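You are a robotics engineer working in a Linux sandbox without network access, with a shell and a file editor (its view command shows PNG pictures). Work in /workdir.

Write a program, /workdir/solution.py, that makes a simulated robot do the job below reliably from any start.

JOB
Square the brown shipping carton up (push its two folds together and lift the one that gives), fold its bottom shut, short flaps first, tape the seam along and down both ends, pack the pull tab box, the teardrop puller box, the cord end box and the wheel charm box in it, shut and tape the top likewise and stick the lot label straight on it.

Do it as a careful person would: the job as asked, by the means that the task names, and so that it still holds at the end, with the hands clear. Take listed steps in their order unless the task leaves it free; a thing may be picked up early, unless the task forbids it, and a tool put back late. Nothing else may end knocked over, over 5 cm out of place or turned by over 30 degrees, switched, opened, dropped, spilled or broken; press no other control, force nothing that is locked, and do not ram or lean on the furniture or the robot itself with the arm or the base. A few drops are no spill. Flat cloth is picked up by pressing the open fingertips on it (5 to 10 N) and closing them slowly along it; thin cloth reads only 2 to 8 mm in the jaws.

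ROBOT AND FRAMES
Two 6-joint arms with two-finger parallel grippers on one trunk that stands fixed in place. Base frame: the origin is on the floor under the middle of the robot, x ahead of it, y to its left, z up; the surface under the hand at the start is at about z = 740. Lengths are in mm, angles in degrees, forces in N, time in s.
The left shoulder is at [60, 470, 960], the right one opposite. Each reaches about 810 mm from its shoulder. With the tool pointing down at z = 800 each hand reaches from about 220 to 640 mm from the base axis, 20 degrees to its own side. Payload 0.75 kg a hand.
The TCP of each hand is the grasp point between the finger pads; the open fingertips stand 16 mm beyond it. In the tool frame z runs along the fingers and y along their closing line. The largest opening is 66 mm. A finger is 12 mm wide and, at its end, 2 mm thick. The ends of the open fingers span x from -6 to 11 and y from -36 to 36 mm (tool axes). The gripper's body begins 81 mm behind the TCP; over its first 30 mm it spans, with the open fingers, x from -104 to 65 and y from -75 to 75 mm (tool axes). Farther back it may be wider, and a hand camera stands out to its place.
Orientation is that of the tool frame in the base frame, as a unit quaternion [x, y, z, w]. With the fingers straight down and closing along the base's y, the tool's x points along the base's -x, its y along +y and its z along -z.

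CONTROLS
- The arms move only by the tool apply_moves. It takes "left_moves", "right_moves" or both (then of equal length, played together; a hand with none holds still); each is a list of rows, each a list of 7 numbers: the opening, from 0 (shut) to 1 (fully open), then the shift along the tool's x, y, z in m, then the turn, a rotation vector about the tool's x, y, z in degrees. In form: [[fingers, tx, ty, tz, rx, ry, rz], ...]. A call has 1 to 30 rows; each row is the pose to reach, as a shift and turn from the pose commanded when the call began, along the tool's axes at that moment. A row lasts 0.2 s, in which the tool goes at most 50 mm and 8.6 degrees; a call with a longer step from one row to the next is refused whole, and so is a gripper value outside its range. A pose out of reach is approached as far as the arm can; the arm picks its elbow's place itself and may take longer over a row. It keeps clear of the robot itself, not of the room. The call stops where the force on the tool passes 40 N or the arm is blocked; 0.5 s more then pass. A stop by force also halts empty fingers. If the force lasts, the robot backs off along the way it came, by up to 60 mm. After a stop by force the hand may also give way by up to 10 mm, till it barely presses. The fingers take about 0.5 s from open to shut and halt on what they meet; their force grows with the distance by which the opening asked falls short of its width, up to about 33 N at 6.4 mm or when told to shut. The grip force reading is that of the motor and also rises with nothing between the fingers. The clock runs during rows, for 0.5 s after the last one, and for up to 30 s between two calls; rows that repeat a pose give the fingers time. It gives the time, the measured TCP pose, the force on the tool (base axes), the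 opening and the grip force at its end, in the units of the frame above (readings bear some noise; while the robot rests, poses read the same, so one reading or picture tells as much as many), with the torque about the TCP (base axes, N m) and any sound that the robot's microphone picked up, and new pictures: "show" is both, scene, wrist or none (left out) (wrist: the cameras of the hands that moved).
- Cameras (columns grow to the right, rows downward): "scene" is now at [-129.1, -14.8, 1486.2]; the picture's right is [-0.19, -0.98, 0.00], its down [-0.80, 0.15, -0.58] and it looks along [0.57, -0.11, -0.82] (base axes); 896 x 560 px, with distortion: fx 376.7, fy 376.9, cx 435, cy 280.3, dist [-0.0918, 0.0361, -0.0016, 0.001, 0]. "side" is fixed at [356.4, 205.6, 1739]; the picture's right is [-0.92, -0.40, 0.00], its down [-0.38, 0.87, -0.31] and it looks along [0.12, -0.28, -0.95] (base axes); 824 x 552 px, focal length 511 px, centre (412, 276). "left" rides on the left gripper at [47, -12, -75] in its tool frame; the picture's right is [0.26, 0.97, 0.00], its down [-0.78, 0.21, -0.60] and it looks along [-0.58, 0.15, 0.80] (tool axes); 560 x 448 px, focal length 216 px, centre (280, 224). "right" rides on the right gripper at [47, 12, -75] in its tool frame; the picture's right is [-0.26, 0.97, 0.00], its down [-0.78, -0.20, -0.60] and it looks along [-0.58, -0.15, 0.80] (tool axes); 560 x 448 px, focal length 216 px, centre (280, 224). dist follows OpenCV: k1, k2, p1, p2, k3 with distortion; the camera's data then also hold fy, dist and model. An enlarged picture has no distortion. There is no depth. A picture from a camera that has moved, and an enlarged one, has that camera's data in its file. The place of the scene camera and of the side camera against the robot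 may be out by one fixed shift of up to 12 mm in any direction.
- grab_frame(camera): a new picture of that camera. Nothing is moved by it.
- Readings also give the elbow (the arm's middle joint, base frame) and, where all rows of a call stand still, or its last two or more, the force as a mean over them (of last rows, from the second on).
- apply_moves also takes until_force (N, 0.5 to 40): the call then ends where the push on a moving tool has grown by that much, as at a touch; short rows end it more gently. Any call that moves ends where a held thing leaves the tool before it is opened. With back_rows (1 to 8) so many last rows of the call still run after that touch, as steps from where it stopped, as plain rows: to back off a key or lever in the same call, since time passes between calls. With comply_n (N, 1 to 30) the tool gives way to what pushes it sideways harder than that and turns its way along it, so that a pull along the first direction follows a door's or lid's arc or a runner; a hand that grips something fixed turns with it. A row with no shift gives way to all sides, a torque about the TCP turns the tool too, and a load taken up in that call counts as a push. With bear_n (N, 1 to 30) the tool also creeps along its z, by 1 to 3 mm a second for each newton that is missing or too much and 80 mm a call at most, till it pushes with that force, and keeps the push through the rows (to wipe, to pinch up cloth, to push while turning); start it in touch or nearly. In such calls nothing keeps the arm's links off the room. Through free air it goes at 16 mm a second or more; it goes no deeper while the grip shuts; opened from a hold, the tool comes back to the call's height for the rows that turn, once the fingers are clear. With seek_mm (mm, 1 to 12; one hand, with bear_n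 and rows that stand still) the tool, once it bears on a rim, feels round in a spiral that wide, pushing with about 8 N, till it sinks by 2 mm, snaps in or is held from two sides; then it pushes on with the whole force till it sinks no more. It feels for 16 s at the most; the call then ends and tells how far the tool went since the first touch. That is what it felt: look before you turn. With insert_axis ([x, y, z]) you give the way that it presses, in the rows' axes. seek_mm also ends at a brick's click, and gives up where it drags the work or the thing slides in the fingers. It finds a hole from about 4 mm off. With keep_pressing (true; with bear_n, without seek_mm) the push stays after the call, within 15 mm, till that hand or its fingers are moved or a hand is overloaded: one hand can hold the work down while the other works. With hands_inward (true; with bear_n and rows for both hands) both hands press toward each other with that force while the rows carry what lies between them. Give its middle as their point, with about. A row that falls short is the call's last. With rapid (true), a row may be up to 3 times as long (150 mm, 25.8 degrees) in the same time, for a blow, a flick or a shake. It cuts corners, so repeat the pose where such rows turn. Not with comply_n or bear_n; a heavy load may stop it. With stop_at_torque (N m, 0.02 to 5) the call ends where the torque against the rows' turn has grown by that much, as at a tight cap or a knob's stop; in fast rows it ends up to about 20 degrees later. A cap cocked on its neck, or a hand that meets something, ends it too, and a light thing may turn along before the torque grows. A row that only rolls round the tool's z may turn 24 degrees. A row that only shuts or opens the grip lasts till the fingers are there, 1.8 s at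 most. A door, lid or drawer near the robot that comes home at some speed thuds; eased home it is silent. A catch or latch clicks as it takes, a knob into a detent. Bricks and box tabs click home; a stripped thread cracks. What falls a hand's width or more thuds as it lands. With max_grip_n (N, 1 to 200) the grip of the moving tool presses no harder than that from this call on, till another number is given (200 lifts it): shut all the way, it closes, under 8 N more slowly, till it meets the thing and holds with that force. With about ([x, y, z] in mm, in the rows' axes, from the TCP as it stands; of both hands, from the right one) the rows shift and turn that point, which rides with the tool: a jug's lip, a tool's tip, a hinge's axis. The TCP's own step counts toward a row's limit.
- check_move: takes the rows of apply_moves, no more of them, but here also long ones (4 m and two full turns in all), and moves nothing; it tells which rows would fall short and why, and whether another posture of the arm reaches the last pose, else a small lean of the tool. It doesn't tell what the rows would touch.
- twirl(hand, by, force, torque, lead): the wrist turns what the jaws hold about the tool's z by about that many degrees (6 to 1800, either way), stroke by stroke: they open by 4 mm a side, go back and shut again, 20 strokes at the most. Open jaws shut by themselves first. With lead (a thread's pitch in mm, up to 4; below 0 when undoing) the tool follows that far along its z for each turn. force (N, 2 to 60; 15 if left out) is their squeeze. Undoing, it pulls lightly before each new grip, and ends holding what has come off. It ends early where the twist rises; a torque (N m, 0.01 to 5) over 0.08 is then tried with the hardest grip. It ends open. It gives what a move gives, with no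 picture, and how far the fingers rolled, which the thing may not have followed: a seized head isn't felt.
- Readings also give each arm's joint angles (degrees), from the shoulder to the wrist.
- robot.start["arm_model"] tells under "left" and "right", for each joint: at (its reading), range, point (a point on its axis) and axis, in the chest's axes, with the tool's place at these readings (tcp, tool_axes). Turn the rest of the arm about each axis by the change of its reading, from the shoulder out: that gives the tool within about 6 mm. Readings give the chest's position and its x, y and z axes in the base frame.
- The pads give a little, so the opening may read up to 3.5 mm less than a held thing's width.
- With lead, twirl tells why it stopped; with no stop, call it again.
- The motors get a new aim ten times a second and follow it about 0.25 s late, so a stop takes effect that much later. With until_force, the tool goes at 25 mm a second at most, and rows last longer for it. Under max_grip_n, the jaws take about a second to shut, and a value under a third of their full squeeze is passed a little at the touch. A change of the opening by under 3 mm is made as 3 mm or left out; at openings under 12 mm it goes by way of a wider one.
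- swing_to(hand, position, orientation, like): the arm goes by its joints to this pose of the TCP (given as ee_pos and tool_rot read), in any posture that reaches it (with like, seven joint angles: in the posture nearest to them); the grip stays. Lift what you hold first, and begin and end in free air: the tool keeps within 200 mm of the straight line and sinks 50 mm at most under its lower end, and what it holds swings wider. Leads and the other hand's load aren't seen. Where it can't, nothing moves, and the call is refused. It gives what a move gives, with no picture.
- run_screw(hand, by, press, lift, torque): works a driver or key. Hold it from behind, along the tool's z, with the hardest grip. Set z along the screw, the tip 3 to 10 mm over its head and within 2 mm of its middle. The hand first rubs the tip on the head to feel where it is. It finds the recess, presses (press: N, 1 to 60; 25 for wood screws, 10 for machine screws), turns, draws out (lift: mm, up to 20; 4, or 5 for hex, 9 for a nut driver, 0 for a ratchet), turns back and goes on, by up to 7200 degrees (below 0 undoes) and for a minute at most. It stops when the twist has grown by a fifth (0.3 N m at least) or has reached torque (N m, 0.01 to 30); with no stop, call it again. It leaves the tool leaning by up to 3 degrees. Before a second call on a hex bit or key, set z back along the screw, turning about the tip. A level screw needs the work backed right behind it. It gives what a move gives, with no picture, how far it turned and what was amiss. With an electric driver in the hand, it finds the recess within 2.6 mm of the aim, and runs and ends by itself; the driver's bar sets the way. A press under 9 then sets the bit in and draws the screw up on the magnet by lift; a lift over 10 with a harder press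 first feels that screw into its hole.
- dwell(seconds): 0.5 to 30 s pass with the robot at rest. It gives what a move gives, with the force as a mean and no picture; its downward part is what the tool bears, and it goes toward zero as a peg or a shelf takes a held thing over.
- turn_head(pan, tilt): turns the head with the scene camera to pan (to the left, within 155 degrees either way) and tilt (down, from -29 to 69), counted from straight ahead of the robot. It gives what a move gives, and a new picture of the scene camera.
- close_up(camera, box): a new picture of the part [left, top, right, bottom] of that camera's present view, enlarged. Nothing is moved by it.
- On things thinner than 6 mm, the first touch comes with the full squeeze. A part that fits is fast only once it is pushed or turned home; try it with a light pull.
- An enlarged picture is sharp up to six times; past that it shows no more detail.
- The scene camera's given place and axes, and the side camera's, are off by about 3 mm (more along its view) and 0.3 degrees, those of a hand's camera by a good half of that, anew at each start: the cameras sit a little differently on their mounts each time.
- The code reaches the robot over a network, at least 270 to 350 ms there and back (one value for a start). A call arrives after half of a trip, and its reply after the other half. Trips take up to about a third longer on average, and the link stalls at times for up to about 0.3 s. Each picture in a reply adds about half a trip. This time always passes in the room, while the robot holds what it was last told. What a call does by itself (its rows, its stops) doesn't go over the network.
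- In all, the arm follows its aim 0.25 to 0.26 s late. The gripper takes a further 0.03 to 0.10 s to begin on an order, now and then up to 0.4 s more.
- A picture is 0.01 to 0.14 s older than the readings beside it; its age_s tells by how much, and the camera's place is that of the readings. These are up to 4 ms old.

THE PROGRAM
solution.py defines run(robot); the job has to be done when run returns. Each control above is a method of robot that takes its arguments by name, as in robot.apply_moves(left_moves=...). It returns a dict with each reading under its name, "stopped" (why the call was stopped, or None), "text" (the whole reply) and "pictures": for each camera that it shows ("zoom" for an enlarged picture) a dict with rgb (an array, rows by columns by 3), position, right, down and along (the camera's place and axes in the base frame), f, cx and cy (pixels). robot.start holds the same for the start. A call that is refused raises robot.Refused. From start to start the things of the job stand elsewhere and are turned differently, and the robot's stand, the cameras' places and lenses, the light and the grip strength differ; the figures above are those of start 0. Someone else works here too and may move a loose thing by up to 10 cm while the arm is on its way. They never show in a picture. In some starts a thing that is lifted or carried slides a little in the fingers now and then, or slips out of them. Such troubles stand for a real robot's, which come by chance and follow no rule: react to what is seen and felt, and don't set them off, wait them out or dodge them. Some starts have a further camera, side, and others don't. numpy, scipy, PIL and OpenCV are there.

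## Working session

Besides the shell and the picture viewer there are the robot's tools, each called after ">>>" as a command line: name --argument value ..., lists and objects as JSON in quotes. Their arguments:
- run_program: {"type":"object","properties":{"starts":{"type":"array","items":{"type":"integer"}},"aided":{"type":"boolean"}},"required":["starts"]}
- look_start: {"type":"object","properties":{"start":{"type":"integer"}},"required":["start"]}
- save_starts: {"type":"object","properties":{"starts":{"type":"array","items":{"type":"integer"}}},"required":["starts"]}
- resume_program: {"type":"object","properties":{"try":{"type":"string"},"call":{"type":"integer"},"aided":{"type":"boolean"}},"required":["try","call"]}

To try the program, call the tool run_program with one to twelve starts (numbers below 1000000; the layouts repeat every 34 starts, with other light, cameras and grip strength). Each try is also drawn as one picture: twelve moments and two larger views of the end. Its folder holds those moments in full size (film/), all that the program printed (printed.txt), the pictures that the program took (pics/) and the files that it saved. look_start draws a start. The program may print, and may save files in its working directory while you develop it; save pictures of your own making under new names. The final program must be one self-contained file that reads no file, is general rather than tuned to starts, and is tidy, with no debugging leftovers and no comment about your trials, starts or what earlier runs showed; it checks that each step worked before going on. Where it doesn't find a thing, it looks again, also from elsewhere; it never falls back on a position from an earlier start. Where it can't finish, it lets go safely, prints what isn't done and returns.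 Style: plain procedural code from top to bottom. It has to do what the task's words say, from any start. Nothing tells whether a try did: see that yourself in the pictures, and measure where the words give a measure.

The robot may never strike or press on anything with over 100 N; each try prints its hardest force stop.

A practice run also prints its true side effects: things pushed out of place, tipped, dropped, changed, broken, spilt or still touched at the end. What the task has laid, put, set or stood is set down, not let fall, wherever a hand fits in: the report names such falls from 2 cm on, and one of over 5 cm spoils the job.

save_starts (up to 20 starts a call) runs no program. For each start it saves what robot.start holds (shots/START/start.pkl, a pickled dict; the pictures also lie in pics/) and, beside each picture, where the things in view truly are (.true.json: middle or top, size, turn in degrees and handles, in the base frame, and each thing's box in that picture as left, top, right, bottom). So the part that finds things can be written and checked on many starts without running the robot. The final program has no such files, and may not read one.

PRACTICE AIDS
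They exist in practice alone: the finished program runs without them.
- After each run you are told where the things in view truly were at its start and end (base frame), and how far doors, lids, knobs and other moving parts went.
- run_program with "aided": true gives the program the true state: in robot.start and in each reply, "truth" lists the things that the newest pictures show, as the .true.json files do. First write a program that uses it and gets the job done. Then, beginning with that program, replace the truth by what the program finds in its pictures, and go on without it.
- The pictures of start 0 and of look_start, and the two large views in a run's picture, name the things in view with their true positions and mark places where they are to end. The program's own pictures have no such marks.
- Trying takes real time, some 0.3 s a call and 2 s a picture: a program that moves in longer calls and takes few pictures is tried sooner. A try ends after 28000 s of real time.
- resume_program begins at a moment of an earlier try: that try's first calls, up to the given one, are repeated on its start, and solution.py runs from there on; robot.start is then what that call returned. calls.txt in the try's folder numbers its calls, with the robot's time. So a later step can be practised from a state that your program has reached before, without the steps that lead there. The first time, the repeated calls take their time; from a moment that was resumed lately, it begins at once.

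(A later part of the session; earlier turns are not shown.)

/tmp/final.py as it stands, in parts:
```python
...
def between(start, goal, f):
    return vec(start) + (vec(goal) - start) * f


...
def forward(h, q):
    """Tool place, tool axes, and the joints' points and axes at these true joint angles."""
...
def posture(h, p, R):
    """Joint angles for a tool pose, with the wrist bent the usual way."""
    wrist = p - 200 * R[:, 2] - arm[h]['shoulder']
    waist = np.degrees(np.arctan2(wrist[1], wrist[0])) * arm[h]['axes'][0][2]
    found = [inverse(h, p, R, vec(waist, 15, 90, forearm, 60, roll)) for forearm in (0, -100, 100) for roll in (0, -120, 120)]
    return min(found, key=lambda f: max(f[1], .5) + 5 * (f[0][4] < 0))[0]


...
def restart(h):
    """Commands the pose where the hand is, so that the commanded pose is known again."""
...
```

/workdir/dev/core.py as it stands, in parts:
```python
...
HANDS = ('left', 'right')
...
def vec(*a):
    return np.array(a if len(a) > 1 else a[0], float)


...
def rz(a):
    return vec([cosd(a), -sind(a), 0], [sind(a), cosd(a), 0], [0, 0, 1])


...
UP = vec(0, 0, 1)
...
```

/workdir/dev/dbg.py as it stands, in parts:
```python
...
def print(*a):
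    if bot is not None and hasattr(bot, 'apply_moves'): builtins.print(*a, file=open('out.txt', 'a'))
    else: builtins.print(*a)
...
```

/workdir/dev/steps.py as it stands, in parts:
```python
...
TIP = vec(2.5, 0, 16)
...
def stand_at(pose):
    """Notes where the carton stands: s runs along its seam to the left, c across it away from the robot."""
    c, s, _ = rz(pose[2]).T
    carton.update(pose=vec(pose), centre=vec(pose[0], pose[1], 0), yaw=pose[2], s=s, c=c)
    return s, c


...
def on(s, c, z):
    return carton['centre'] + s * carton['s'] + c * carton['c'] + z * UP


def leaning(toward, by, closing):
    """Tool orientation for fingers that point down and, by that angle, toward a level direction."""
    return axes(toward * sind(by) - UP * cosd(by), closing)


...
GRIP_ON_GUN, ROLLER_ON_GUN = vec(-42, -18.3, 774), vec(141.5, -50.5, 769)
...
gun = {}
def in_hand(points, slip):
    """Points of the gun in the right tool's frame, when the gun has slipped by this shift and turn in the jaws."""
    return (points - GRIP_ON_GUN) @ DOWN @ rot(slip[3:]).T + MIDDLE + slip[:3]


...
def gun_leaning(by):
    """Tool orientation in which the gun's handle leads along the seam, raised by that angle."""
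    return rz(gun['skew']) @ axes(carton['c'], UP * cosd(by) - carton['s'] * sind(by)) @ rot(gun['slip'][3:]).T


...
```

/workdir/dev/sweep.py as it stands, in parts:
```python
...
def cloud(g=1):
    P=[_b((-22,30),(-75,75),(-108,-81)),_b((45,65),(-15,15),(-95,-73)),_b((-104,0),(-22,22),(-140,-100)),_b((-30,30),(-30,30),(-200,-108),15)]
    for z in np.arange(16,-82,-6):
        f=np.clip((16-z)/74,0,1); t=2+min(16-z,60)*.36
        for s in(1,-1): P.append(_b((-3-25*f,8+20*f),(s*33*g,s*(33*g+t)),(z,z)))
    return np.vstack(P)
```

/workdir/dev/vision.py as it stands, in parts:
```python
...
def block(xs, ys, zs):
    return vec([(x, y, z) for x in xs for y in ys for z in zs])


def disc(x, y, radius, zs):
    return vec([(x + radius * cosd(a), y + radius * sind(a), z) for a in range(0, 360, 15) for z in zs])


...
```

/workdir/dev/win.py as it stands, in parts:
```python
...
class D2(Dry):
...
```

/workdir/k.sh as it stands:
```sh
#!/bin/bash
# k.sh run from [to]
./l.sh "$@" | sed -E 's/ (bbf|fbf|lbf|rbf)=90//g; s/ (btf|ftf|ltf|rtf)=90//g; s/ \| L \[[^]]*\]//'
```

```bash
cd /workdir && cat l.sh; CUT=170 ./k.sh 100_start64 gunb | grep -vE "^\[.*carton[0-9]+|gun[0-9]+ " | head -75
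```

```text
#!/bin/bash
# l.sh run from to : out.txt between two stage names, compact
sed -n "/-- $2/,/-- ${3:-zzz}/p" /workdir/runs/$1/out.txt | grep -v -e 'hover' -e ' above' -e '^  *[-0-9]' -e calibr -e '\] carton[0-9]' | sed -e 's/  */ /g' -e 's/\[ /[/g' -e 's/ 8[0-9][0-9]\.[0-9]*\] yaw/] yaw/' -e 's/ 7[0-9][0-9]\.[0-9]*\] yaw/] yaw/' -e 's/ tilt 0//' -e 's/ [lr]w=[89][0-9]//g' -e 's/; the commanded.*//' -e 's/(the readings.*//' | cut -c1-${CUT:-170}
[558] -- gunb
[580] gun true roller [-177.7 -34.7 -6.6] rot [0.4 -4. 0.2] seen [-179.1 -32.2 -26.9]
[586] gun true roller [-177.4 -29.7 -11. ] rot [-0.2 -4.2 -0. ] seen [-184. -32.1 -11.6]
[595] gun true roller [-181.3 -26.8 -11.7] rot [-1.3 -4.3 -0.1] seen [-184.1 -32.2 -11.7]
[595] skew 0 -151.0 -0.4
gun t=601 d [-3. -3.4] yaw 0.4 R [0.2 -0.3 -0.8] roller [-141.4 2.6 857.1] a 92
[606] wall-46 F 3.8 w 22.4 pry 0.0
 >> heard: rip
[607] wall-46 F 3.9 w 23.6 pry -5.0
[609] wall-46 F 4.3 w 24.8 pry -10.0
[611] wall-46 F 4.8 w 25.6 pry -13.6
[613] wall-46 F 5.1 w 26.2 pry -15.6
[614] wall-46 F 5.3 w 26.8 pry -17.6
near-46 t=614 d [-3.2 -2.8] yaw 0.2 R [1.3 2.6 1.8] roller [-125.8 5.4 863.6] a 89
 >> heard: rip
[617] wall-30 F 4.7 w 27.4 pry -17.6
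near-30 t=617 d [-3. -2.8] yaw 0.2 R [4.9 -2.4 -2.8] roller [-125.4 6.8 874.7] a 89
 >> heard: rip
[620] wall-14 F 4.7 w 27.4 pry -17.6
near-14 t=620 d [-2.9 -2.8] yaw 0.2 R [5.3 -1.1 -3.8] roller [-125. 6.9 889.3] a 90
[623] wall-2 F 4.7 w 27.4 pry -17.6
near-2 t=623 d [-2.9 -2.8] yaw 0.2 R [5.1 -1.8 -3. ] roller [-125.8 8.4 902.4] a 90
[629] gun true roller [-187.1 -26.5 -13.7] rot [-2.7 -5.2 -1. ] seen [-191.1 -31.2 -15.6]
over t=633 d [-2.9 -2.9] yaw 0.2 R [0.5 1.5 1.9] roller [-100.5 4.7 938.7] a 90
 >> heard: rip
edge t=636 d [-2.9 -2.8] yaw 0.2 R [1.7 -0.9 -3.4] roller [-93.9 3.8 920.5] a 90
 >> heard: rip, rip
half t=648 d [-2.6 -2.3] yaw 0.3 R [4.5 -3.1 -3.8] roller [4.7 2. 921.1] a 92
 >> heard: rip, rip
s60 t=651 d [-2.5 -2.2] yaw 0.4 R [-1.7 -3.6 -4.3] roller [55.2 0.4 920.5] a 62
 >> heard: rip
s92 t=654 d [-2.5 -2.2] yaw 0.4 R [-2.5 -6.7 -6.3] roller [83. -0.8 921. ] a 44
 >> heard: rip
s112 t=657 d [-2.5 -2.2] yaw 0.4 R [-2.1 -6.5 -7.3] roller [104.9 -1. 919.6] a 43
s124 t=660 d [-2.5 -2.2] yaw 0.4 R [12. -12.6 -26.6] roller [138.4 -6.1 895.5] a 50
s136 t=662 d [-2.5 -2.2] yaw 0.4 R [11.8 -11.3 -24.6] roller [147.8 -3.3 898. ] a 49
 >> the left forearm leant on something, up to 5 N
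beyond t=670 d [-2.5 -1.2] yaw 0.4 R [-1.1 -1.3 -2.7] roller [155.5 16.8 878.9] a 44
[674] wall-11 F 3.0 w 23.5 pry 0.0
[676] wall-11 F 3.7 w 24.5 pry 5.0
[678] wall-11 F 4.2 w 25.9 pry 10.0
[680] wall-11 F 5.0 w 26.6 pry 14.0
[682] wall-11 F 5.4 w 27.2 pry 16.0
far-11 t=682 d [-1.5 0.2] yaw 0.4 btf=2 R [-0.6 1.4 -3.7] roller [127.2 21.3 884.1] a 40
[685] wall-30 F 5.0 w 27.6 pry 16.0
far-30 t=685 d [-1.6 0.2] yaw 0.5 btf=2 R [-3. -0.3 3.1] roller [127.5 20.7 869. ] a 39
[688] wall-52 F 4.9 w 27.6 pry 16.0
far-52 t=688 d [-1.6 0.3] yaw 0.6 btf=2 R [-3.2 -0.8 3.1] roller [127.9 18.7 846.9] a 39
Trying again, as the tape did not stick on an end wall.
 >> heard: snap
[700] gun true roller [-194.1 -31.6 -0.3] rot [-0.9 -1.1 0.5] seen [-195.9 -33.3 -5.1]
shut t=756 d [-2.6 0.1] yaw -0.4 btf=3 R [1. -1.7 -1.1] 
[756] gapes 93.1 100.0
[778] gun true roller [-175.6 -33.7 -6. ] rot [0.4 -4.1 -0.2] seen [-179.1 -32.2 -26.9]
[785] gun true roller [-176.5 -29.4 -9.9] rot [-0.5 -4.1 -0.1] seen [-182. -32.3 -12.2]
[793] gun true roller [-180.1 -25.5 -12.9] rot [-0.8 -4.9 -0.8] seen [-182.7 -32.2 -12. ]
[793] skew 0 -154.4 -0.4
gun t=802 d [-3.1 -0.5] yaw -0.2 btf=3 R [-1.4 0.7 0.4] roller [-143. -6.3 858.8] a 91
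[806] wall-46 F 4.2 w 22.2 pry 0.0
 >> heard: rip
[808] wall-46 F 4.0 w 23.3 pry -3.9
[810] wall-46 F 4.4 w 24.4 pry -8.5
[812] wall-46 F 4.7 w 25.3 pry -11.8
[813] wall-46 F 4.8 w 25.8 pry -13.8
[815] wall-46 F 5.3 w 26.2 pry -15.8
near-46 t=815 d [-3.1 -0.5] yaw -0.2 btf=2 R [1.2 1.8 2.8] roller [-125.2 1. 864.9] a 89
 >> heard: rip
[818] wall-30 F 4.7 w 26.6 pry -15.8
near-30 t=818 d [-3.1 -0.5] yaw -0.2 btf=2 R [4.9 -2. -1.8] roller [-124.7 2.5 876. ] a 89
 >> heard: rip
[821] wall-14 F 4.7 w 26.6 pry -15.8
near-14 t=821 d [-3.1 -0.5] yaw -0.2 btf=2 R [5.1 -1. -1.4] roller [-126.6 5.5 892.2] a 90
[824] wall-2 F 4.7 w 26.6 pry -15.8
near-2 t=824 d [-3.4 -0.7] yaw -0.3 btf=2 R [4.8 -2. -2.3] roller [-125.8 4.7 903.3] a 90
[830] gun true roller [-185.5 -28.1 -11.4] rot [-1.6 -4.8 -0.4] seen [-188.9 -31.8 -14.3]
```

```bash
cd /workdir && grep -E "tape_seam:13(8|9)" runs/100_start64/log.txt | head -16 | cut -c1-260; echo; grep -E "tape_seam:13(8|9)" runs/100_start75/log.txt | head -14 | cut -c1-260
```

```text
651 tape_up:1415 tape_seam:1383 r [362 -31 921] e[-3 -2.7 -4.3] r[-0 1 -0] F[-2 -12 3] w21.7 q[77 21 95 -110 62 -86]
654 tape_up:1415 tape_seam:1383 r [353 0 921] e[-5.8 -4.3 -6.3] r[-0 2 -1] F[-2 -14 2] w21.8 q[82 35 76 -104 63 -109]
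657 tape_up:1415 tape_seam:1383 r [348 19 921] e[-5.7 -3.8 -7.3] r[-0 2 -1] F[-2 -15 3] w21.8 q[83 40 68 -102 63 -115]
660 tape_up:1415 tape_seam:1383 r [344 31 921] e[-15.5 8.1 -26.6] r[3 5 -0] F[-3 -19 -3] w21.7 q[84 43 64 -100 63 -112]
662 tape_up:1415 tape_seam:1383 r [341 42 921] e[-14.1 8.2 -24.6] r[3 5 -0] F[-3 -21 -4] w21.7 q[84 45 59 -99 63 -115]
666 tape_up:1415 tape_seam:1386 r [341 42 899] e[6.5 7.3 7.3] r[4 -1 -0] F[-1 -19 -1] w22.9 q[84 51 53 -104 64 -123]
667 tape_up:1415 tape_seam:1387 settle:318 r [341 42 899] e[-2.3 -3.1 0.5] r[-2 -1 0] F[-0 0 0] w23.8 q[85 52 53 -102 63 -128]
668 tape_up:1415 tape_seam:1387 settle:318 r [341 42 899] e[-0.7 -3.7 -1.3] r[-2 -0 0] F[0 9 -12] w23.8 q[85 52 53 -102 63 -128]
670 tape_up:1415 tape_seam:1387 settle:318 r [341 42 899] e[-1 -1.4 -2.7] r[-1 0 0] F[0 9 -13] w23.6 q[85 52 53 -102 63 -126]
673 tape_up:1415 tape_seam:1389 l [414 -13 913] e[7.7 11.3 -1.6] r[5 -6 -0] F[8 -11 32] w28.9 q[39 48 52 43 77 -93] | r [344 33 899] e[-1.5 0.7 -0 ] r[-0 0 -0] F[3 27 -9] w23.3 q[84 49 57 -103 63 -124]
674 tape_up:1415 tape_seam:1390 tape_wall:1335 r [345 30 898] e[9.4 -11.8 7.4] r[-1 -1 -2] F[-2 -14 -1] w23.5 q[83 50 57 -103 65 -126]
676 tape_up:1415 tape_seam:1390 tape_wall:1335 r [345 30 898] e[8 -7.8 2.9] r[1 -0 -2] F[-0 6 -3] w24.5 q[83 50 57 -103 64 -130]
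678 tape_up:1415 tape_seam:1390 tape_wall:1335 r [345 30 898] e[6.4 -5.6 2 ] r[1 -0 -2] F[-0 8 -6] w25.9 q[83 50 57 -103 64 -135]
680 tape_up:1415 tape_seam:1390 tape_wall:1335 r [345 30 898] e[3.9 -1.5 -1.6] r[2 0 -1] F[1 20 -7] w26.6 q[84 50 57 -102 64 -138]
682 tape_up:1415 tape_seam:1390 tape_wall:1335 r [345 30 898] e[1.5 -0.2 -3.7] r[2 1 -1] F[0 22 -7] w27.2 q[84 50 58 -103 64 -139]
685 tape_up:1415 tape_seam:1390 tape_wall:1335 r [345 30 879] e[0.5 -3 3.1] r[1 -0 -1] F[-1 7 2] w27.6 q[84 51 58 -104 64 -138]

649 tape_up:1415 tape_seam:1383 r [355 -39 921] e[-5.2 -0.8 -4.5] r[-0 2 -1] F[-1 -11 3] w21.7 q[77 20 95 -111 61 -86]
651 tape_up:1415 tape_seam:1383 r [346 -8 921] e[-3.9 -3.6 -6.1] r[-0 1 -1] F[-2 -14 3] w21.7 q[82 33 78 -106 62 -108]
654 tape_up:1415 tape_seam:1383 r [340 11 921] e[-6.3 -1 -6.6] r[-0 2 -0] F[-1 -14 2] w21.7 q[83 38 70 -103 62 -114]
656 tape_up:1415 tape_seam:1383 r [336 22 921] e[-14.5 9.7 -24.3] r[4 5 -0] F[-2 -18 -4] w21.7 q[84 41 65 -101 62 -112]
658 tape_up:1415 tape_seam:1383 r [332 34 921] e[-14.3 10 -23.4] r[3 5 -0] F[-3 -20 -3] w21.7 q[84 44 61 -99 62 -114]
662 tape_up:1415 tape_seam:1386 r [332 34 899] e[6.3 10.7 6 ] r[5 -1 -0] F[-2 -17 0] w22.1 q[84 49 55 -105 63 -120]
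663 tape_up:1415 tape_seam:1387 settle:318 r [332 34 899] e[-2.4 -1.7 -0.5] r[-3 -1 1] F[-0 1 -1] w23.2 q[85 50 56 -102 62 -127]
664 tape_up:1415 tape_seam:1387 settle:318 r [332 34 899] e[1.2 -3.5 -0.4] r[-2 -1 0] F[1 8 -9] w23.2 q[85 50 56 -102 62 -127]
665 tape_up:1415 tape_seam:1387 settle:318 r [332 34 899] e[-0.4 -0.5 -3.8] r[-0 -0 -0] F[3 21 -10] w23.2 q[85 50 56 -102 62 -125]
668 tape_up:1415 tape_seam:1389 l [407 -21 913] e[7.6 11.1 0.8] r[5 -5 -0] F[9 -12 32] w28.8 q[41 46 54 44 75 -92] | r [335 24 899] e[-1.9 0 -2.8] r[0 -0 -0] F[3 26 -10] w23.2 q[85 47 61 -104 63 -122]
670 tape_up:1415 tape_seam:1390 tape_wall:1335 r [336 21 898] e[8.3 -8.9 5.4] r[-0 -1 -2] F[-3 -15 -2] w23.2 q[84 48 59 -103 63 -126]
672 tape_up:1415 tape_seam:1390 tape_wall:1335 r [336 21 898] e[4.1 -3.7 -0.9] r[2 0 -2] F[-1 8 -3] w23.8 q[84 48 59 -103 63 -128]
673 tape_up:1415 tape_seam:1390 tape_wall:1335 r [336 21 898] e[2.8 -1.8 -3 ] r[2 1 -2] F[-0 16 -6] w24.2 q[84 48 59 -103 63 -130]
674 tape_up:1415 tape_seam:1390 tape_wall:1335 r [336 21 898] e[1.6 -0.7 -4.2] r[2 1 -2] F[0 17 -6] w24.6 q[84 48 60 -103 63 -132]
```

```bash
cd /workdir && for s in 64 75 65 67 68 70 71 72 73 74; do echo == $s; CUT=150 ./k.sh 100_start$s gunb | grep -E "^s112|^s124|^s136|^beyond|^far-|>> the|Trying" | sed -E 's/ d \[[^]]*\] yaw [-0-9.]*//; s/ btf=[0-9]*//' | awk '{printf "%s; ", $0} /far-52/{print ""}' | sed -E 's/t=[0-9]+ //g; s/ R \[[^]]*\]//g; s/roller //g' | cut -c1-330; done; grep -n "heard" runs/100_start64/out.txt | sed -n 1,14p
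```

```text
== 64
s112 [104.9 -1. 919.6] a 43; s124 [138.4 -6.1 895.5] a 50; s136 [147.8 -3.3 898. ] a 49;  >> the left forearm leant on something, up to 5 N; beyond [155.5 16.8 878.9] a 44; far-11 [127.2 21.3 884.1] a 40; far-30 [127.5 20.7 869. ] a 39; far-52 [127.9 18.7 846.9] a 39; 
Trying again, as the tape did not stick on an end wall.; s112 [105.9 -1.9 919.6] a 43; s124 [136.9 -6. 897. ] a 49; s136 [148.1 -4.5 897.4] a 49;  >> the left forearm leant on something, up to 5 N; beyond [157.5 15.4 881.8] a 45; far-11 [126.4 19.8 883.4] a 39; far-30 [127.6 19. 871.1] a 38; far-52 [126.7 17.9 850.9] a 38; 
Trying again, as the tape did not stick on an end wall.; s112 [107.1 -2.3 919.6] a 43; s124 [137.7 -9.1 895.4] a 49; s136 [150.6 -7.1 896.1] a 49;  >> the left forearm leant on something, up to 5 N; beyond [157.2 16.9 880.9] a 45; far-11 tilt 1 [126.7 20.4 885.3] a 39; far-30 [127.3 19.1 871.1] a 38; far-52 [126.3 19.1 849.9] a 
== 75
s112 rbf=91 [111. -1. 919.3] a 43; s124 rbf=91 [136.4 -4.6 900.9] a 48; s136 rbf=91 [148.4 -3.2 901. ] a 48;  >> the left forearm leant on something, up to 4 N;  >> the left forearm leant on something, up to 6 N; beyond rbf=91 [151.1 19.1 882.4] a 43; far-11 rbf=91 [127.6 22.7 886.1] a 40; far-30 rbf=91 [126.8 22. 870.4] a 39; f
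Trying again, as the tape did not stick on an end wall.; s112 rbf=91 [127.3 -8.4 903.3] a 48; s124 rbf=91 [137.1 -6. 899.2] a 48; s136 rbf=91 [149.3 -5.4 897.3] a 48;  >> the left forearm leant on something, up to 5 N;  >> the left forearm leant on something, up to 5 N; beyond rbf=91 [144.9 15.9 889.3] a 40; far-11 rbf=91 [126.6
s112 [107.3 -2.1 846.8] a ; s124 [135.6 -7.7 828.6] ; s136 [145.7 -5.3 829.4] a; beyond [133.7 4.8 827.6] a ; far-11 [126.1 4.3 806.2] a ; far-30 [125.6 4.5 796. ] a 37; far-52 [125.6 4.5 775. ] a 37; 
== 65
s112 rbf=92 [103.7 -0.1 919.4] a 42; s124 rbf=92 [138. -7.1 894. ] a 48; s136 rbf=92 [147.9 -4. 896.9] a 48; beyond rbf=92 [137.5 4.8 896.9] a 35; far-11 tilt 1 rbf=92 [125.1 4.4 880. ] a 38; far-30 rbf=92 [127.2 4.7 867.7] a 37; far-52 rbf=92 [124.3 1.9 848.9] a 36; 
s112 [106.9 -3.4 846.8] a 41; s124 [138.4 -10.3 822.2] a 4; s136 [150.5 -10.9 822.1] a 4; beyond [137.7 0.6 822.7] a 36; far-11 [128.2 -1.9 808. ] a 38; far-30 [126.8 -0.1 798.6] a 37; far-52 [126.6 0.7 776.7] a 37; 
== 67
s112 [107.2 -3.3 920.2] a 43; s124 [136.8 -9.5 897.1] a 48; s136 [149.5 -6.9 897.9] a 48; beyond [139.7 2.3 897.8] a 36; far-11 tilt 1 [126.3 -0.6 884.6] a 38; far-30 tilt 1 [125. -3.5 875. ] a 35; far-52 tilt 1 [126.9 -3.7 849.8] a 36; 
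s112 [101.9 -3. 846.1] a 42; s124 [134.7 -9.9 821. ] a; s136 [147. -8.4 821.9] a ; beyond [137.3 5.6 824.7] a 3; far-11 [125.6 7.8 814.8] a 38; far-30 [125.6 5.9 802.1] a 37; far-52 [126.7 4.4 775.6] a 38; 
== 68
s112 [102.4 -1.5 920.3] a 41; s124 [138.1 -8.9 892.1] a 48; s136 [148.9 -7. 892.8] a 48; beyond [136.8 2.3 893.7] a 36; far-11 tilt 1 [125.9 -1.9 880.2] a 38; far-30 tilt 1 [126.6 -3.7 866.9] a 37; far-52 tilt 1 [125.6 -5.5 844.7] a 36; 
s112 [104.8 -5.7 845.7] a ; s124 [137.5 -14. 819.8] ; s136 [148.5 -10.1 820. ] ; beyond [136.6 0.8 823.8] a ; far-11 [125.7 -1.4 806.8] a ; far-30 [126. 2.5 794.8] a 3; far-52 [125.4 1.2 771.8] a ; 
== 70
s112 [102.6 -2.3 920.5] a 41; s124 [137.2 -10.8 894.5] a 49; s136 [149.7 -6. 896.1] a 49; beyond [136.9 3.3 898.8] a 36; far-11 [127.1 6.8 881.1] a 39; far-30 [125.9 0.6 871.7] a 36; far-52 [126.1 -0.4 846.8] a 36; 
s112 [106. -4.6 845.7] a 42; s124 [135.3 -13.2 822.2] a ; s136 [149.3 -11. 823.4] a 4; beyond [134. -0.1 822.9] a 35; far-11 [125.8 4.5 803. ] a 3; far-30 [125.6 5.1 793.2] a 38; far-52 [125.6 4.9 771.2] a 38; 
== 71
s112 [101.5 -2.1 919.6] a 41; s124 [136.7 -8.7 893.2] a 48; s136 [147.9 -7.5 894.8] a 48; beyond [136.7 4.6 896.8] a 36; far-11 tilt 1 [127.1 2.8 879.7] a 39; far-30 tilt 1 [126.5 1.5 868.7] a 38; far-52 tilt 1 [125.6 1.7 844.9] a 37; 
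s112 [106.9 -3.4 845.5] a 43; s124 [135. -12.4 823.3] a; s136 [149.2 -10.8 822.5] a; beyond [136.8 -0.3 824.9] a 36; far-11 [125.2 2.1 805. ] ; far-30 [126.6 2.2 792.8] a 3; far-52 [126.6 2.1 770.8] a; 
== 72
s112 [101.9 -0.8 920.3] a 41; s124 [140.3 -7.1 892.1] a 49; s136 [154. -4.4 891.4] a 50; beyond [139. 7.7 893.9] a 37; far-11 [126.1 11.9 877.2] a 39; far-30 [125.7 5.4 866. ] a 37; far-52 [125.7 5.4 844. ] a 37; 
s112 [103.4 -3.1 846.3] a 41; s124 [140.9 -9. 819.1] a 49; s136 [151.7 -7.2 820.7] a 4; beyond [135.9 4.5 821.5] a 36; far-11 [125.8 9.3 803.7] a 39; far-30 [125.7 9.7 792.1] a 38; far-52 [126.2 7.9 771. ] a 38; 
== 73
s112 [102. 0.4 920.5] a 42; s124 [135.2 -2.2 897.4] a 49; s136 [149.4 -3.3 895.9] a 49; beyond [135.3 8.8 900. ] a 37; far-11 tilt 1 [127. 11.7 878.6] a 41; far-30 tilt 1 [126.7 10.1 864.2] a 40; far-52 tilt 1 [126. 9.3 839.2] a 40; 
s112 [128.5 -7.5 826.6] a 4; s124 [138.8 -8.6 823.4] a; s136 [147.7 -7.3 826. ] a; beyond [137. 4.1 827. ] a 37; far-11 [125.8 10.7 805.7] a 41; far-30 [127.1 7.9 791.1] a 40; far-52 [125.9 8.3 770.2] a 40; 
== 74
s112 [94.9 -2.9 921.1] a 40; s124 [106.6 -3.4 921.1] a 40; s136 [145.3 -9.4 892.1] a 48;  >> the left forearm leant on something, up to 5 N;  >> the left forearm leant on something, up to 5 N; beyond [143.6 6.9 885.1] a 41; far-11 tilt 1 [125.5 9.8 880.2] a 40; far-30 tilt 1 [126.9 9.4 862.5] a 41; far-52 [125. 9.1 839.5] a 41; 
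s112 [128.7 -12.3 825.6] a 4; s124 [138.2 -13. 822.6] a; s136 [148.4 -10.6 825.1] ; beyond [136.5 -0.8 825.8] a 3; far-11 [126. 0.7 812.8] a 3; far-30 [127.4 1.6 801. ] a 37; far-52 [124.8 1.5 776.9] a 3; 
92:   >> heard: rip
99:   >> heard: rip
102:   >> heard: rip
110:   >> heard: rip
112:   >> heard: rip, rip
114:   >> heard: rip, rip
116:   >> heard: rip
118:   >> heard: rip
135:   >> heard: snap
152:   >> heard: rip
159:   >> heard: rip
162:   >> heard: rip
170:   >> heard: rip
172:   >> heard: rip, rip
```

View /workdir/runs/100_start64/film.png

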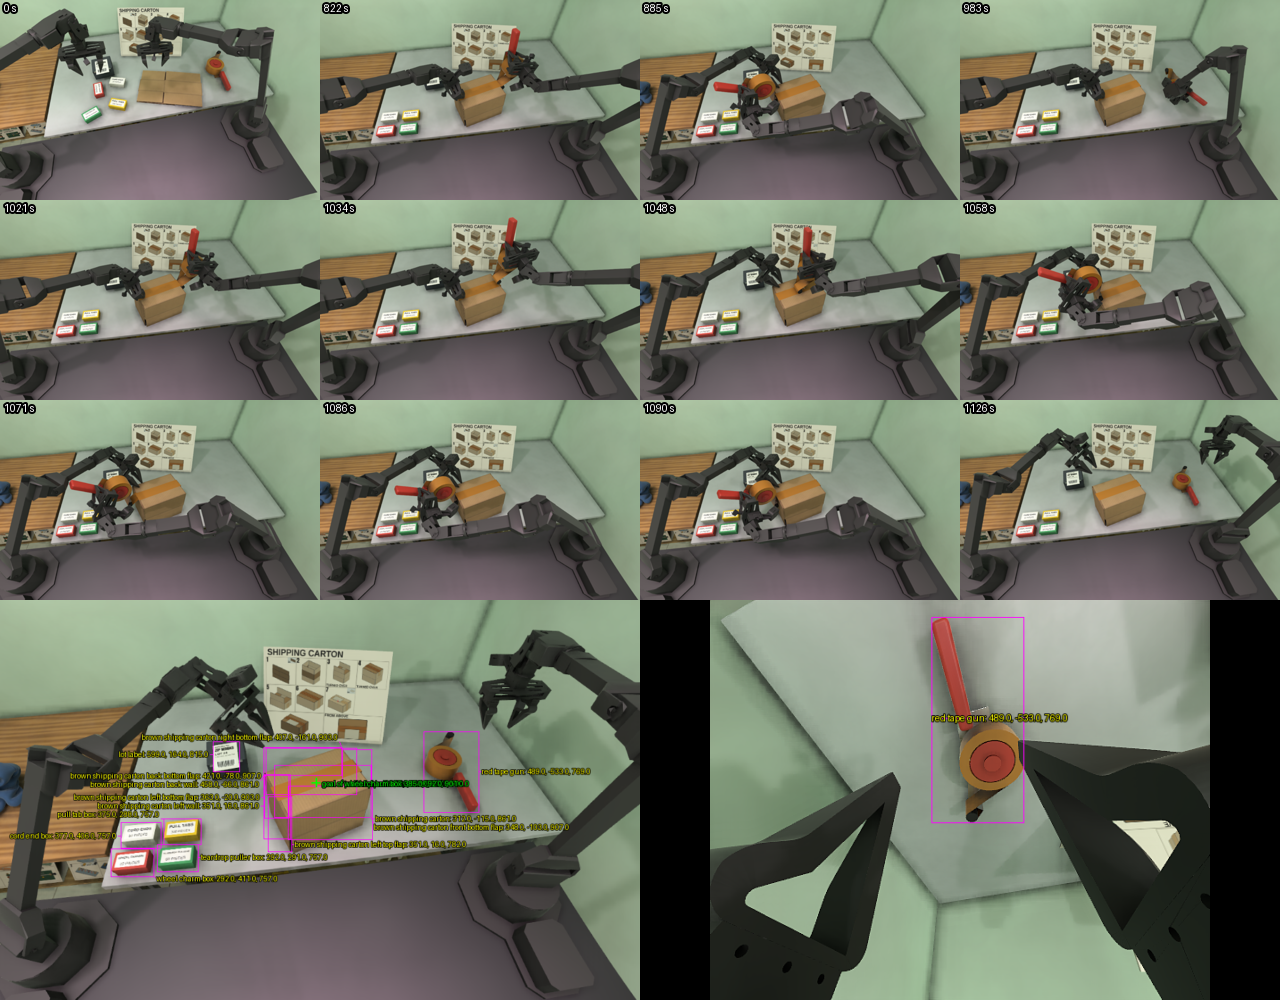

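```bash
cd /workdir && cat dev/win.py | head -40; python3 - <<'E'
import json
for s in (64,75,74,73,72,65):
    for l in open(f'/workdir/runs/100_start{s}/marks.txt'):
        if l.startswith('gunb'):
            import pickle,zlib,base64
            st=pickle.loads(zlib.decompress(base64.b64decode(json.loads(l.split(' ',1)[1])['blob'])))
            print(s,st['carton']['pose'].round(1),st['site']['taping'].round(1))
E
```

```text
import sys,pickle,numpy as np
sys.argv=sys.argv[:1]+['none']
src=open('/workdir/dev/dry.py').read().split("st=pickle.load(open('/workdir/shots/29")[0]
exec(src)
st=pickle.load(open('/workdir/shots/29/start.pkl','rb'))
class D2(Dry):
    def apply_moves(s,**k):
        for h in HANDS:
            if h+'_moves' not in k: continue
            p0,R0=s.cmd[h]; q=s.q[h]
            for r in k[h+'_moves']:
                s.cmd[h]=p0+R0@vec(r[1:4])*1000,R0@rot(r[4:]); s.g[h]=r[0]; q,m=inverse(h,*s.cmd[h],q)
                if s.on: s.Q[h].append(np.r_[arm[h]['q'],q])
            s.q[h]=q
        return s.reply()
def test(pose,top):
    d=D2(st); d.on=False; d.Q={h:[] for h in HANDS}
    for h in HANDS: restart(h)
    carton.clear(); stand_at(vec(pose)); carton.update(top=top,bent={}); gun['slip']=np.zeros(6)
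    rest(*HANDS); arm['right'].update(contact=MIDDLE,holds='tape gun'); seen['tape gun']=vec(450,-535,0)
    go('right',via('right',*gun_raised(seen['tape gun'],1,60)[:2])); go('right',gun_aloft()); G['hold_shut']()
    d.on=True; G['tape_seam']()
    L,R=vec(d.Q['left']),vec(d.Q['right'])
    return L[:,8].min(),R[:,8].min(),np.abs(R[:,9]).max(),np.abs(R[:,11]).max(),R[:,10].max()
if __name__=='__main__':
  for top in (909,836):
    print('top',top)
    for yaw in (5,13,21,29):
        for y in (-130,-100,-70):
            print(yaw,y,' | '.join(f"{x}: "+' '.join(f'{v:.0f}' for v in test((x,y,yaw),top)) for x in (350,378,405)))
64 [378.9 -88.7  15.9] [378. -94.  20.]
75 [373.4 -96.6  17.4] [378. -94.  20.]
74 [375.9 -89.6  17.6] [378. -94.  20.]
73 [375.8 -94.1  20.4] [378. -94.  20.]
72 [369.8 -92.2  18.1] [378. -94.  20.]
65 [370.8 -91.1  19.4] [378. -94.  20.]
```

```bash
cd /workdir && cat > dev/win4.py <<'E'
import sys,pickle,numpy as np
exec(open('/workdir/dev/win.py').read().split("if __name__")[0])
d=D2(st); d.on=False
for h in HANDS: restart(h)
def seg(a0,a1,b0,b1):
    A=between(a0[None],a1[None],np.linspace(0,1,40)[:,None]);B=between(b0[None],b1[None],np.linspace(0,1,60)[:,None])
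    D=np.linalg.norm(A[:,None]-B[None],axis=2); i,j=np.unravel_index(D.argmin(),D.shape); return D.min(),i/39,j/59,A[i]-B[j]
def clear(pose,top,lam,hold=(62,55),lean=50,ang=38.5,skew=None,site_yaw=20,roll=0):
    s,c=stand_at(vec(pose)); gun['slip']=vec(0,0,0,0,lam,0); gun['skew']=np.clip(19-pose[2],0,3.5) if skew is None else skew
    away=rz(site_yaw+ang)@vec(0,0,0)+rz(site_yaw+ang)[:,0]; R=leaning(-away,lean,rz(roll)@np.cross(away,UP)); p=on(*hold,top+4)-R@TIP
    q=posture('left',p,R); pts=forward('left',q)[2]; out=[]
    for x,z,a in ((92,12,46),(136,12,44),(148,-12,49),(136,-10,36),(126,-20,34),(126,-60,34),(126,-52,72),(150,50,75)):
        Rg=gun_leaning(a); cont=in_hand(ROLLER_ON_GUN,gun['slip']); pg=on(x,0,top+z)-Rg@cont
        H=in_hand(vec([(-150,-18,767),(-30,-18,767)]),gun['slip'])@Rg.T+pg
        out.append(seg(H[0],H[1],pts[2],pts[4]))
    return out,q,pts,H
if __name__=='__main__':
  for pose in ((379,-89,15.9),(373,-96,17.4),(376,-90,17.6),(370,-92,18.1),(371,-91,19.4),(376,-94,20.4),(378,-94,23)):
    for top in (909,836):
      out,q,pts,H=clear(pose,top,-4); print(pose,top,[round(o[0]) for o in out],out[3][1:],q.round(),pts[2].round(),pts[4].round())
E
python3 dev/win4.py
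```

```text
(379, -89, 15.9) 909 [109, 76, 75, 45, 52, 79, 146, 158] (np.float64(0.0), np.float64(0.13559322033898305), array([-27.1, -34.6,  -7.7])) [ 38.  49.  52.  51.  78. -95.] [ 269.  307. 1112.] [ 500.  125. 1054.]
(379, -89, 15.9) 836 [94, 60, 64, 66, 80, 112, 142, 152] (np.float64(0.0), np.float64(0.15254237288135594), array([-39.9, -24.5, -46.5])) [  38.   54.   56.   53.   72. -102.] [ 279.  298. 1086.] [500. 125. 981.]
(373, -96, 17.4) 909 [112, 80, 80, 52, 59, 84, 149, 162] (np.float64(0.0), np.float64(0.13559322033898305), array([-31.7, -39.6, -10.4])) [ 39.  48.  54.  51.  77. -94.] [ 264.  304. 1115.] [ 492.  119. 1054.]
(373, -96, 17.4) 836 [98, 67, 71, 72, 85, 117, 146, 156] (np.float64(0.0), np.float64(0.15254237288135594), array([-44.7, -29.1, -48.9])) [  39.   54.   57.   53.   71. -102.] [ 275.  295. 1089.] [492. 119. 981.]
(376, -90, 17.6) 909 [110, 77, 77, 50, 58, 84, 148, 161] (np.float64(0.0), np.float64(0.13559322033898305), array([-30.4, -37.4, -12.2])) [ 38.  48.  55.  51.  77. -95.] [ 265.  307. 1117.] [ 495.  125. 1054.]
(376, -90, 17.6) 836 [96, 64, 68, 72, 85, 117, 144, 155] (np.float64(0.0), np.float64(0.15254237288135594), array([-43.7, -26.8, -50.6])) [  38.   53.   58.   53.   71. -103.] [ 277.  298. 1091.] [495. 125. 981.]
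(370, -92, 18.1) 909 [110, 77, 78, 54, 63, 89, 150, 162] (np.float64(0.0), np.float64(0.15254237288135594), array([-37. , -36.3, -15.3])) [ 39.  47.  57.  52.  76. -96.] [ 261.  307. 1122.] [ 489.  123. 1054.]
(370, -92, 18.1) 836 [98, 67, 72, 77, 90, 122, 146, 157] (np.float64(0.0), np.float64(0.1694915254237288), array([-50.5, -25.3, -52.6])) [  39.   52.   60.   54.   70. -103.] [ 273.  298. 1096.] [489. 123. 981.]
(371, -91, 19.4) 909 [111, 79, 80, 57, 66, 92, 152, 164] (np.float64(0.0), np.float64(0.13559322033898305), array([-35.8, -41. , -18.1])) [ 39.  46.  57.  52.  76. -96.] [ 261.  308. 1124.] [ 488.  125. 1054.]
(371, -91, 19.4) 836 [99, 70, 75, 81, 93, 125, 148, 159] (np.float64(0.0), np.float64(0.1694915254237288), array([-53.4, -26.9, -54.1])) [  39.   52.   61.   54.   70. -104.] [ 273.  299. 1097.] [488. 125. 981.]
(376, -94, 20.4) 909 [116, 85, 86, 61, 68, 92, 154, 166] (np.float64(0.0), np.float64(0.13559322033898305), array([-39.4, -44.1, -13.6])) [ 39.  47.  55.  51.  76. -95.] [ 263.  306. 1119.] [ 491.  123. 1054.]
(376, -94, 20.4) 836 [103, 74, 79, 81, 93, 124, 150, 161] (np.float64(0.0), np.float64(0.15254237288135594), array([-52.8, -33.3, -51.9])) [  39.   53.   59.   54.   71. -103.] [ 275.  297. 1093.] [491. 123. 981.]
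(378, -94, 23) 909 [123, 94, 95, 74, 81, 103, 159, 171] (np.float64(0.0), np.float64(0.11864406779661017), array([-47.2, -54. , -16.8])) [ 39.  47.  56.  51.  76. -96.] [ 262.  307. 1122.] [ 490.  124. 1054.]
(378, -94, 23) 836 [112, 86, 90, 93, 105, 134, 156, 166] (np.float64(0.0), np.float64(0.13559322033898305), array([-61.1, -42.9, -55.8])) [  39.   53.   60.   54.   70. -103.] [ 274.  298. 1095.] [490. 124. 981.]
```

```bash
cd /workdir && cat > dev/win5.py <<'E'
exec(open('/workdir/dev/win4.py').read().split("if __name__=='__main__':\n  for pose")[0])
from scipy.spatial import cKDTree
GUN=np.vstack([disc(37.5,9,r,np.arange(744,797,6)) for r in (20,40,54)]+[disc(141.5,-50.5,12,np.arange(742,799,6)),block(np.arange(-150,150,6),(-28,-8),(754,781)),block(np.arange(-35,155,8),(-64,-40,-10,25),(742,796))])
CLL=cloud(.45); CLR=cloud(.33)
def body(pose,top,lam,hold=(62,55),lean=50,ang=38.5,site_yaw=21,roll=0):
    s,c=stand_at(vec(pose)); gun['slip']=vec(0,0,0,0,lam,0); gun['skew']=np.clip(20-pose[2],0,3.5)
    away=rz(site_yaw+ang)[:,0]; R=leaning(-away,lean,np.cross(away,UP))@rz(roll); p=on(*hold,top+4)-R@TIP
    t=cKDTree(CLL@R.T+p); best=[]
    for x,z,a in ((0,12,90),(30,12,76),(60,12,62),(92,12,46),(136,12,44),(148,-12,49),(136,-10,36),(126,-60,34),(126,-52,72)):
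        Rg=gun_leaning(a); cont=in_hand(ROLLER_ON_GUN,gun['slip']); pg=on(x,0,top+z)-Rg@cont
        best.append(t.query(np.vstack([in_hand(GUN,gun['slip']),CLR])@Rg.T+pg)[0].min())
    return np.round(best).astype(int)
for hold,lean,ang in (((62,55),50,38.5),((62,55),50,48),((62,55),58,38.5),((62,55),58,46),((75,57),58,46),((85,57),58,44),((85,57),62,46),((85,57),58,52),((90,57),50,46)):
    print(hold,lean,ang)
    for pose in ((379,-89,16),(378,-94,21),(378,-94,26)):
        r=[]
        for top in (909,836):
            out,q,pts,H=clear(pose,top,-4,hold,lean,ang,np.clip(20-pose[2],0,3.5),21); r+=[top,round(min(o[0] for o in out)),q.round().astype(int).tolist()]
        print('  ',pose,*r,body(pose,909,-4,hold,lean,ang))
E
python3 dev/win5.py
```

```text
(62, 55) 50 38.5
   (379, -89, 16) 909 47 [38, 48, 54, 51, 77, -95] 836 62 [38, 54, 58, 53, 71, -102] [50 30 15 15 20 14 19 15 11]
   (378, -94, 21) 909 63 [39, 47, 56, 52, 75, -95] 836 76 [39, 53, 60, 54, 70, -103] [49 32 15 16 24 20 25 18 16]
   (378, -94, 26) 909 90 [39, 45, 59, 52, 74, -96] 836 100 [39, 51, 63, 54, 69, -104] [47 33 16 17 26 22 27 19 17]
(62, 55) 50 48
   (379, -89, 16) 909 50 [39, 42, 66, 53, 65, -93] 836 58 [39, 48, 69, 57, 60, -102] [52 27 14  8  5  9  8  9  9]
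   (378, -94, 21) 909 66 [39, 41, 68, 54, 64, -93] 836 73 [39, 47, 71, 58, 59, -102] [51 28 13 13 12 15 15 14 12]
   (378, -94, 26) 909 92 [40, 39, 70, 54, 63, -94] 836 98 [40, 46, 73, 59, 58, -103] [50 30 14 15 20 18 22 18 15]
(62, 55) 58 38.5
   (379, -89, 16) 909 55 [36, 49, 57, 60, 77, -101] 836 70 [36, 56, 59, 62, 73, -108] [50 30 15 16 22 17 24 15 11]
   (378, -94, 21) 909 72 [37, 48, 59, 60, 76, -101] 836 86 [37, 54, 61, 63, 72, -109] [49 32 15 17 26 22 29 19 17]
   (378, -94, 26) 909 98 [37, 46, 62, 61, 75, -103] 836 110 [37, 53, 64, 63, 71, -111] [48 34 17 17 28 24 30 19 18]
(62, 55) 58 46
   (379, -89, 16) 909 56 [37, 44, 67, 63, 68, -101] 836 70 [37, 51, 69, 66, 64, -110] [52 28 14 15 18 13 19 15 10]
   (378, -94, 21) 909 72 [37, 43, 69, 63, 67, -102] 836 84 [37, 50, 71, 67, 63, -111] [52 31 14 15 22 19 25 17 15]
   (378, -94, 26) 909 99 [38, 41, 72, 64, 66, -103] 836 108 [38, 48, 73, 68, 63, -112] [50 32 15 17 24 21 28 18 16]
(75, 57) 58 46
   (379, -89, 16) 909 62 [36, 42, 71, 63, 68, -103] 836 75 [36, 49, 72, 67, 64, -112] [63 40 18 14 18 17 19 14 16]
   (378, -94, 21) 909 78 [36, 41, 73, 64, 67, -104] 836 90 [36, 48, 74, 67, 63, -113] [62 43 19 16 22 24 22 17 19]
   (378, -94, 26) 909 104 [37, 39, 75, 64, 66, -105] 836 113 [37, 47, 77, 68, 62, -114] [61 42 20 17 24 25 23 18 19]
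(85, 57) 58 44
   (379, -89, 16) 909 67 [35, 42, 71, 63, 70, -105] 836 80 [35, 49, 73, 66, 66, -114] [70 49 24 18 20 20 16 13 17]
   (378, -94, 21) 909 82 [36, 40, 73, 63, 69, -106] 836 94 [36, 48, 75, 67, 65, -114] [70 48 25 18 25 22 19 17 18]
   (378, -94, 26) 909 108 [36, 39, 76, 64, 68, -107] 836 116 [36, 46, 78, 67, 64, -116] [68 46 26 18 26 23 20 17 18]
(85, 57) 62 46
   (379, -89, 16) 909 70 [34, 41, 75, 68, 69, -109] 836 84 [34, 49, 76, 71, 66, -118] [71 50 23 18 21 20 16 13 17]
   (378, -94, 21) 909 85 [35, 40, 77, 69, 68, -110] 836 98 [35, 48, 78, 72, 65, -119] [71 48 25 18 25 22 19 17 18]
   (378, -94, 26) 909 110 [35, 38, 80, 69, 67, -111] 836 120 [35, 46, 81, 73, 64, -120] [69 47 26 18 27 23 20 17 18]
(85, 57) 58 52
   (379, -89, 16) 909 65 [36, 37, 80, 66, 61, -105] 836 76 [36, 44, 81, 71, 58, -115] [73 48 21 13  9 11  8 11  9]
   (378, -94, 21) 909 80 [36, 36, 82, 67, 60, -106] 836 90 [36, 43, 83, 72, 57, -116] [72 50 23 16 14 18 14 14 15]
   (378, -94, 26) 909 105 [37, 34, 84, 68, 59, -107] 836 112 [37, 42, 86, 73, 56, -117] [71 48 24 18 22 22 18 16 18]
(90, 57) 50 46
   (379, -89, 16) 909 63 [37, 38, 72, 54, 67, -98] 836 71 [37, 45, 75, 58, 62, -107] [74 47 26 14 14 11 14 14 13]
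   (378, -94, 21) 909 78 [37, 37, 74, 54, 66, -98] 836 85 [37, 44, 77, 59, 60, -107] [74 47 28 16 19 17 17 16 16]
   (378, -94, 26) 909 102 [38, 36, 77, 55, 64, -99] 836 108 [38, 42, 80, 59, 59, -108] [73 49 29 17 24 20 18 17 16]
```

```bash
cd /workdir && grep -hE "tape_seam:13(7|8|9)[0-9] l " runs/100_start7[0-3]/log.txt | cut -d'|' -f1 | cut -c1-150 | head -24; sed -n 1377,1381p solution.py
```

```text
702 tape_up:1415 tape_seam:1378 l [403 -18 913] e[6.5 9.3 0 ] r[4 -4 -0] F[2 -2 30] w28.9 q[39 48 51 45 77 -93]
725 tape_up:1415 tape_seam:1389 l [403 -18 913] e[7.2 11 0.3] r[5 -5 -1] F[8 -11 33] w28.5 q[39 48 51 44 77 -93] 
750 tape_up:1415 tape_seam:1396 l [403 -18 913] e[7.9 11.3 0.7] r[5 -6 -1] F[-6 3 28] w28.5 q[39 48 51 44 77 -93] 
755 tape_up:1415 tape_seam:1398 l [448 143 1009] e[1.7 1.9 0.2] r[0 -0 -0] F[18 -8 1] w29.6 q[21 35 60 49 94 -101]
1296 tape_up:1415 tape_seam:1378 l [411 -18 840] e[7.6 7.9 -0.8] r[4 -5 -1] F[3 -4 27] w29.2 q[39 56 51 47 73 -100]
1320 tape_up:1415 tape_seam:1389 l [411 -18 840] e[6.6 8 -0.9] r[4 -6 -2] F[-2 -4 27] w28.5 q[39 56 51 45 73 -100] 
1342 tape_up:1415 tape_seam:1396 l [411 -18 840] e[7.1 7.9 -0.8] r[4 -6 -2] F[0 -2 27] w29.6 q[39 56 51 45 73 -99] 
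1346 tape_up:1415 tape_seam:1398 l [457 144 936] e[1.1 2.1 0.4] r[-0 -0 0] F[18 -7 -2] w29.6 q[21 40 66 49 88 -109]
606 tape_up:1415 tape_seam:1378 l [402 -14 913] e[7.4 9.2 0.3] r[4 -4 -0] F[-0 -2 31] w28.9 q[39 45 56 46 76 -95]
627 tape_up:1415 tape_seam:1389 l [402 -14 913] e[7.9 10.7 0.4] r[5 -5 -1] F[-2 -4 32] w28.9 q[39 45 56 45 76 -94] 
650 tape_up:1415 tape_seam:1396 l [402 -14 913] e[8.4 10.7 0.7] r[5 -6 -1] F[-12 7 29] w28.9 q[39 45 56 44 76 -94] 
654 tape_up:1415 tape_seam:1398 l [442 149 1009] e[1 0.7 -0.7] r[0 -0 0] F[16 -7 -1] w29.3 q[21 31 66 49 93 -102]
1161 tape_up:1415 tape_seam:1378 l [408 -17 840] e[9.4 7.7 -0.7] r[4 -5 -1] F[7 -4 26] w29.6 q[39 53 56 47 71 -101]
1182 tape_up:1415 tape_seam:1389 l [408 -17 840] e[8.8 8 -0.8] r[4 -6 -2] F[6 -10 28] w28.5 q[39 53 55 46 71 -101] 
1202 tape_up:1415 tape_seam:1396 l [408 -17 840] e[9 7.7 -0.7] r[5 -6 -2] F[-12 8 27] w29.6 q[39 53 55 45 71 -101] 
1206 tape_up:1415 tape_seam:1398 l [450 145 936] e[2.9 0.8 0.5] r[0 0 0] F[16 -6 -3] w29.6 q[21 37 70 49 87 -110]
671 tape_up:1415 tape_seam:1378 l [402 -16 913] e[6.1 10.8 -0.3] r[4 -4 -1] F[-1 -2 31] w28.8 q[39 46 54 45 77 -94]
693 tape_up:1415 tape_seam:1389 l [402 -16 913] e[7.2 12.2 -0.3] r[5 -5 -1] F[3 -8 32] w28.6 q[39 46 54 44 77 -94] 
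716 tape_up:1415 tape_seam:1396 l [402 -16 913] e[7.9 11.9 -0 ] r[5 -6 -1] F[-0 -2 30] w28.6 q[39 46 54 44 76 -94] 
720 tape_up:1415 tape_seam:1398 l [450 145 1009] e[-0.4 3.4 0.3] r[0 -0 0] F[17 -6 1] w29.4 q[21 33 61 49 95 -101]
1231 tape_up:1415 tape_seam:1378 l [413 -10 840] e[7.5 8.7 -1.3] r[4 -5 -1] F[-0 -2 24] w28.8 q[38 53 55 46 73 -101]
1255 tape_up:1415 tape_seam:1389 l [413 -10 840] e[6.8 9.2 -1.2] r[5 -6 -2] F[6 -11 25] w27.7 q[38 53 54 45 73 -101] 
1284 tape_up:1415 tape_seam:1396 l [413 -10 840] e[7.6 8.9 -0.8] r[4 -6 -2] F[-7 3 27] w28.6 q[38 53 55 46 72 -102] 
1284 tape_up:1415 tape_seam:1396 l [413 -10 840] e[7.6 8.9 -0.8] r[4 -6 -2] F[-7 3 27] w28.6 q[38 53 55 46 72 -102] 
    away = rz(site['taping'][2]) @ unit([.78, .62, 0])
    go('left', [to(push=SLACK), to(on(85, 15, top + 30)), to(on(66, 58, top + 30), leaning(-away, 50, np.cross(away, UP)), .45),
                to(on(62, 55, top + 4)), to(push=-12 * UP)], step=15)
    check('half')
    gun['skew'] = np.clip(19 - carton['yaw'], 0, 3.5)
```

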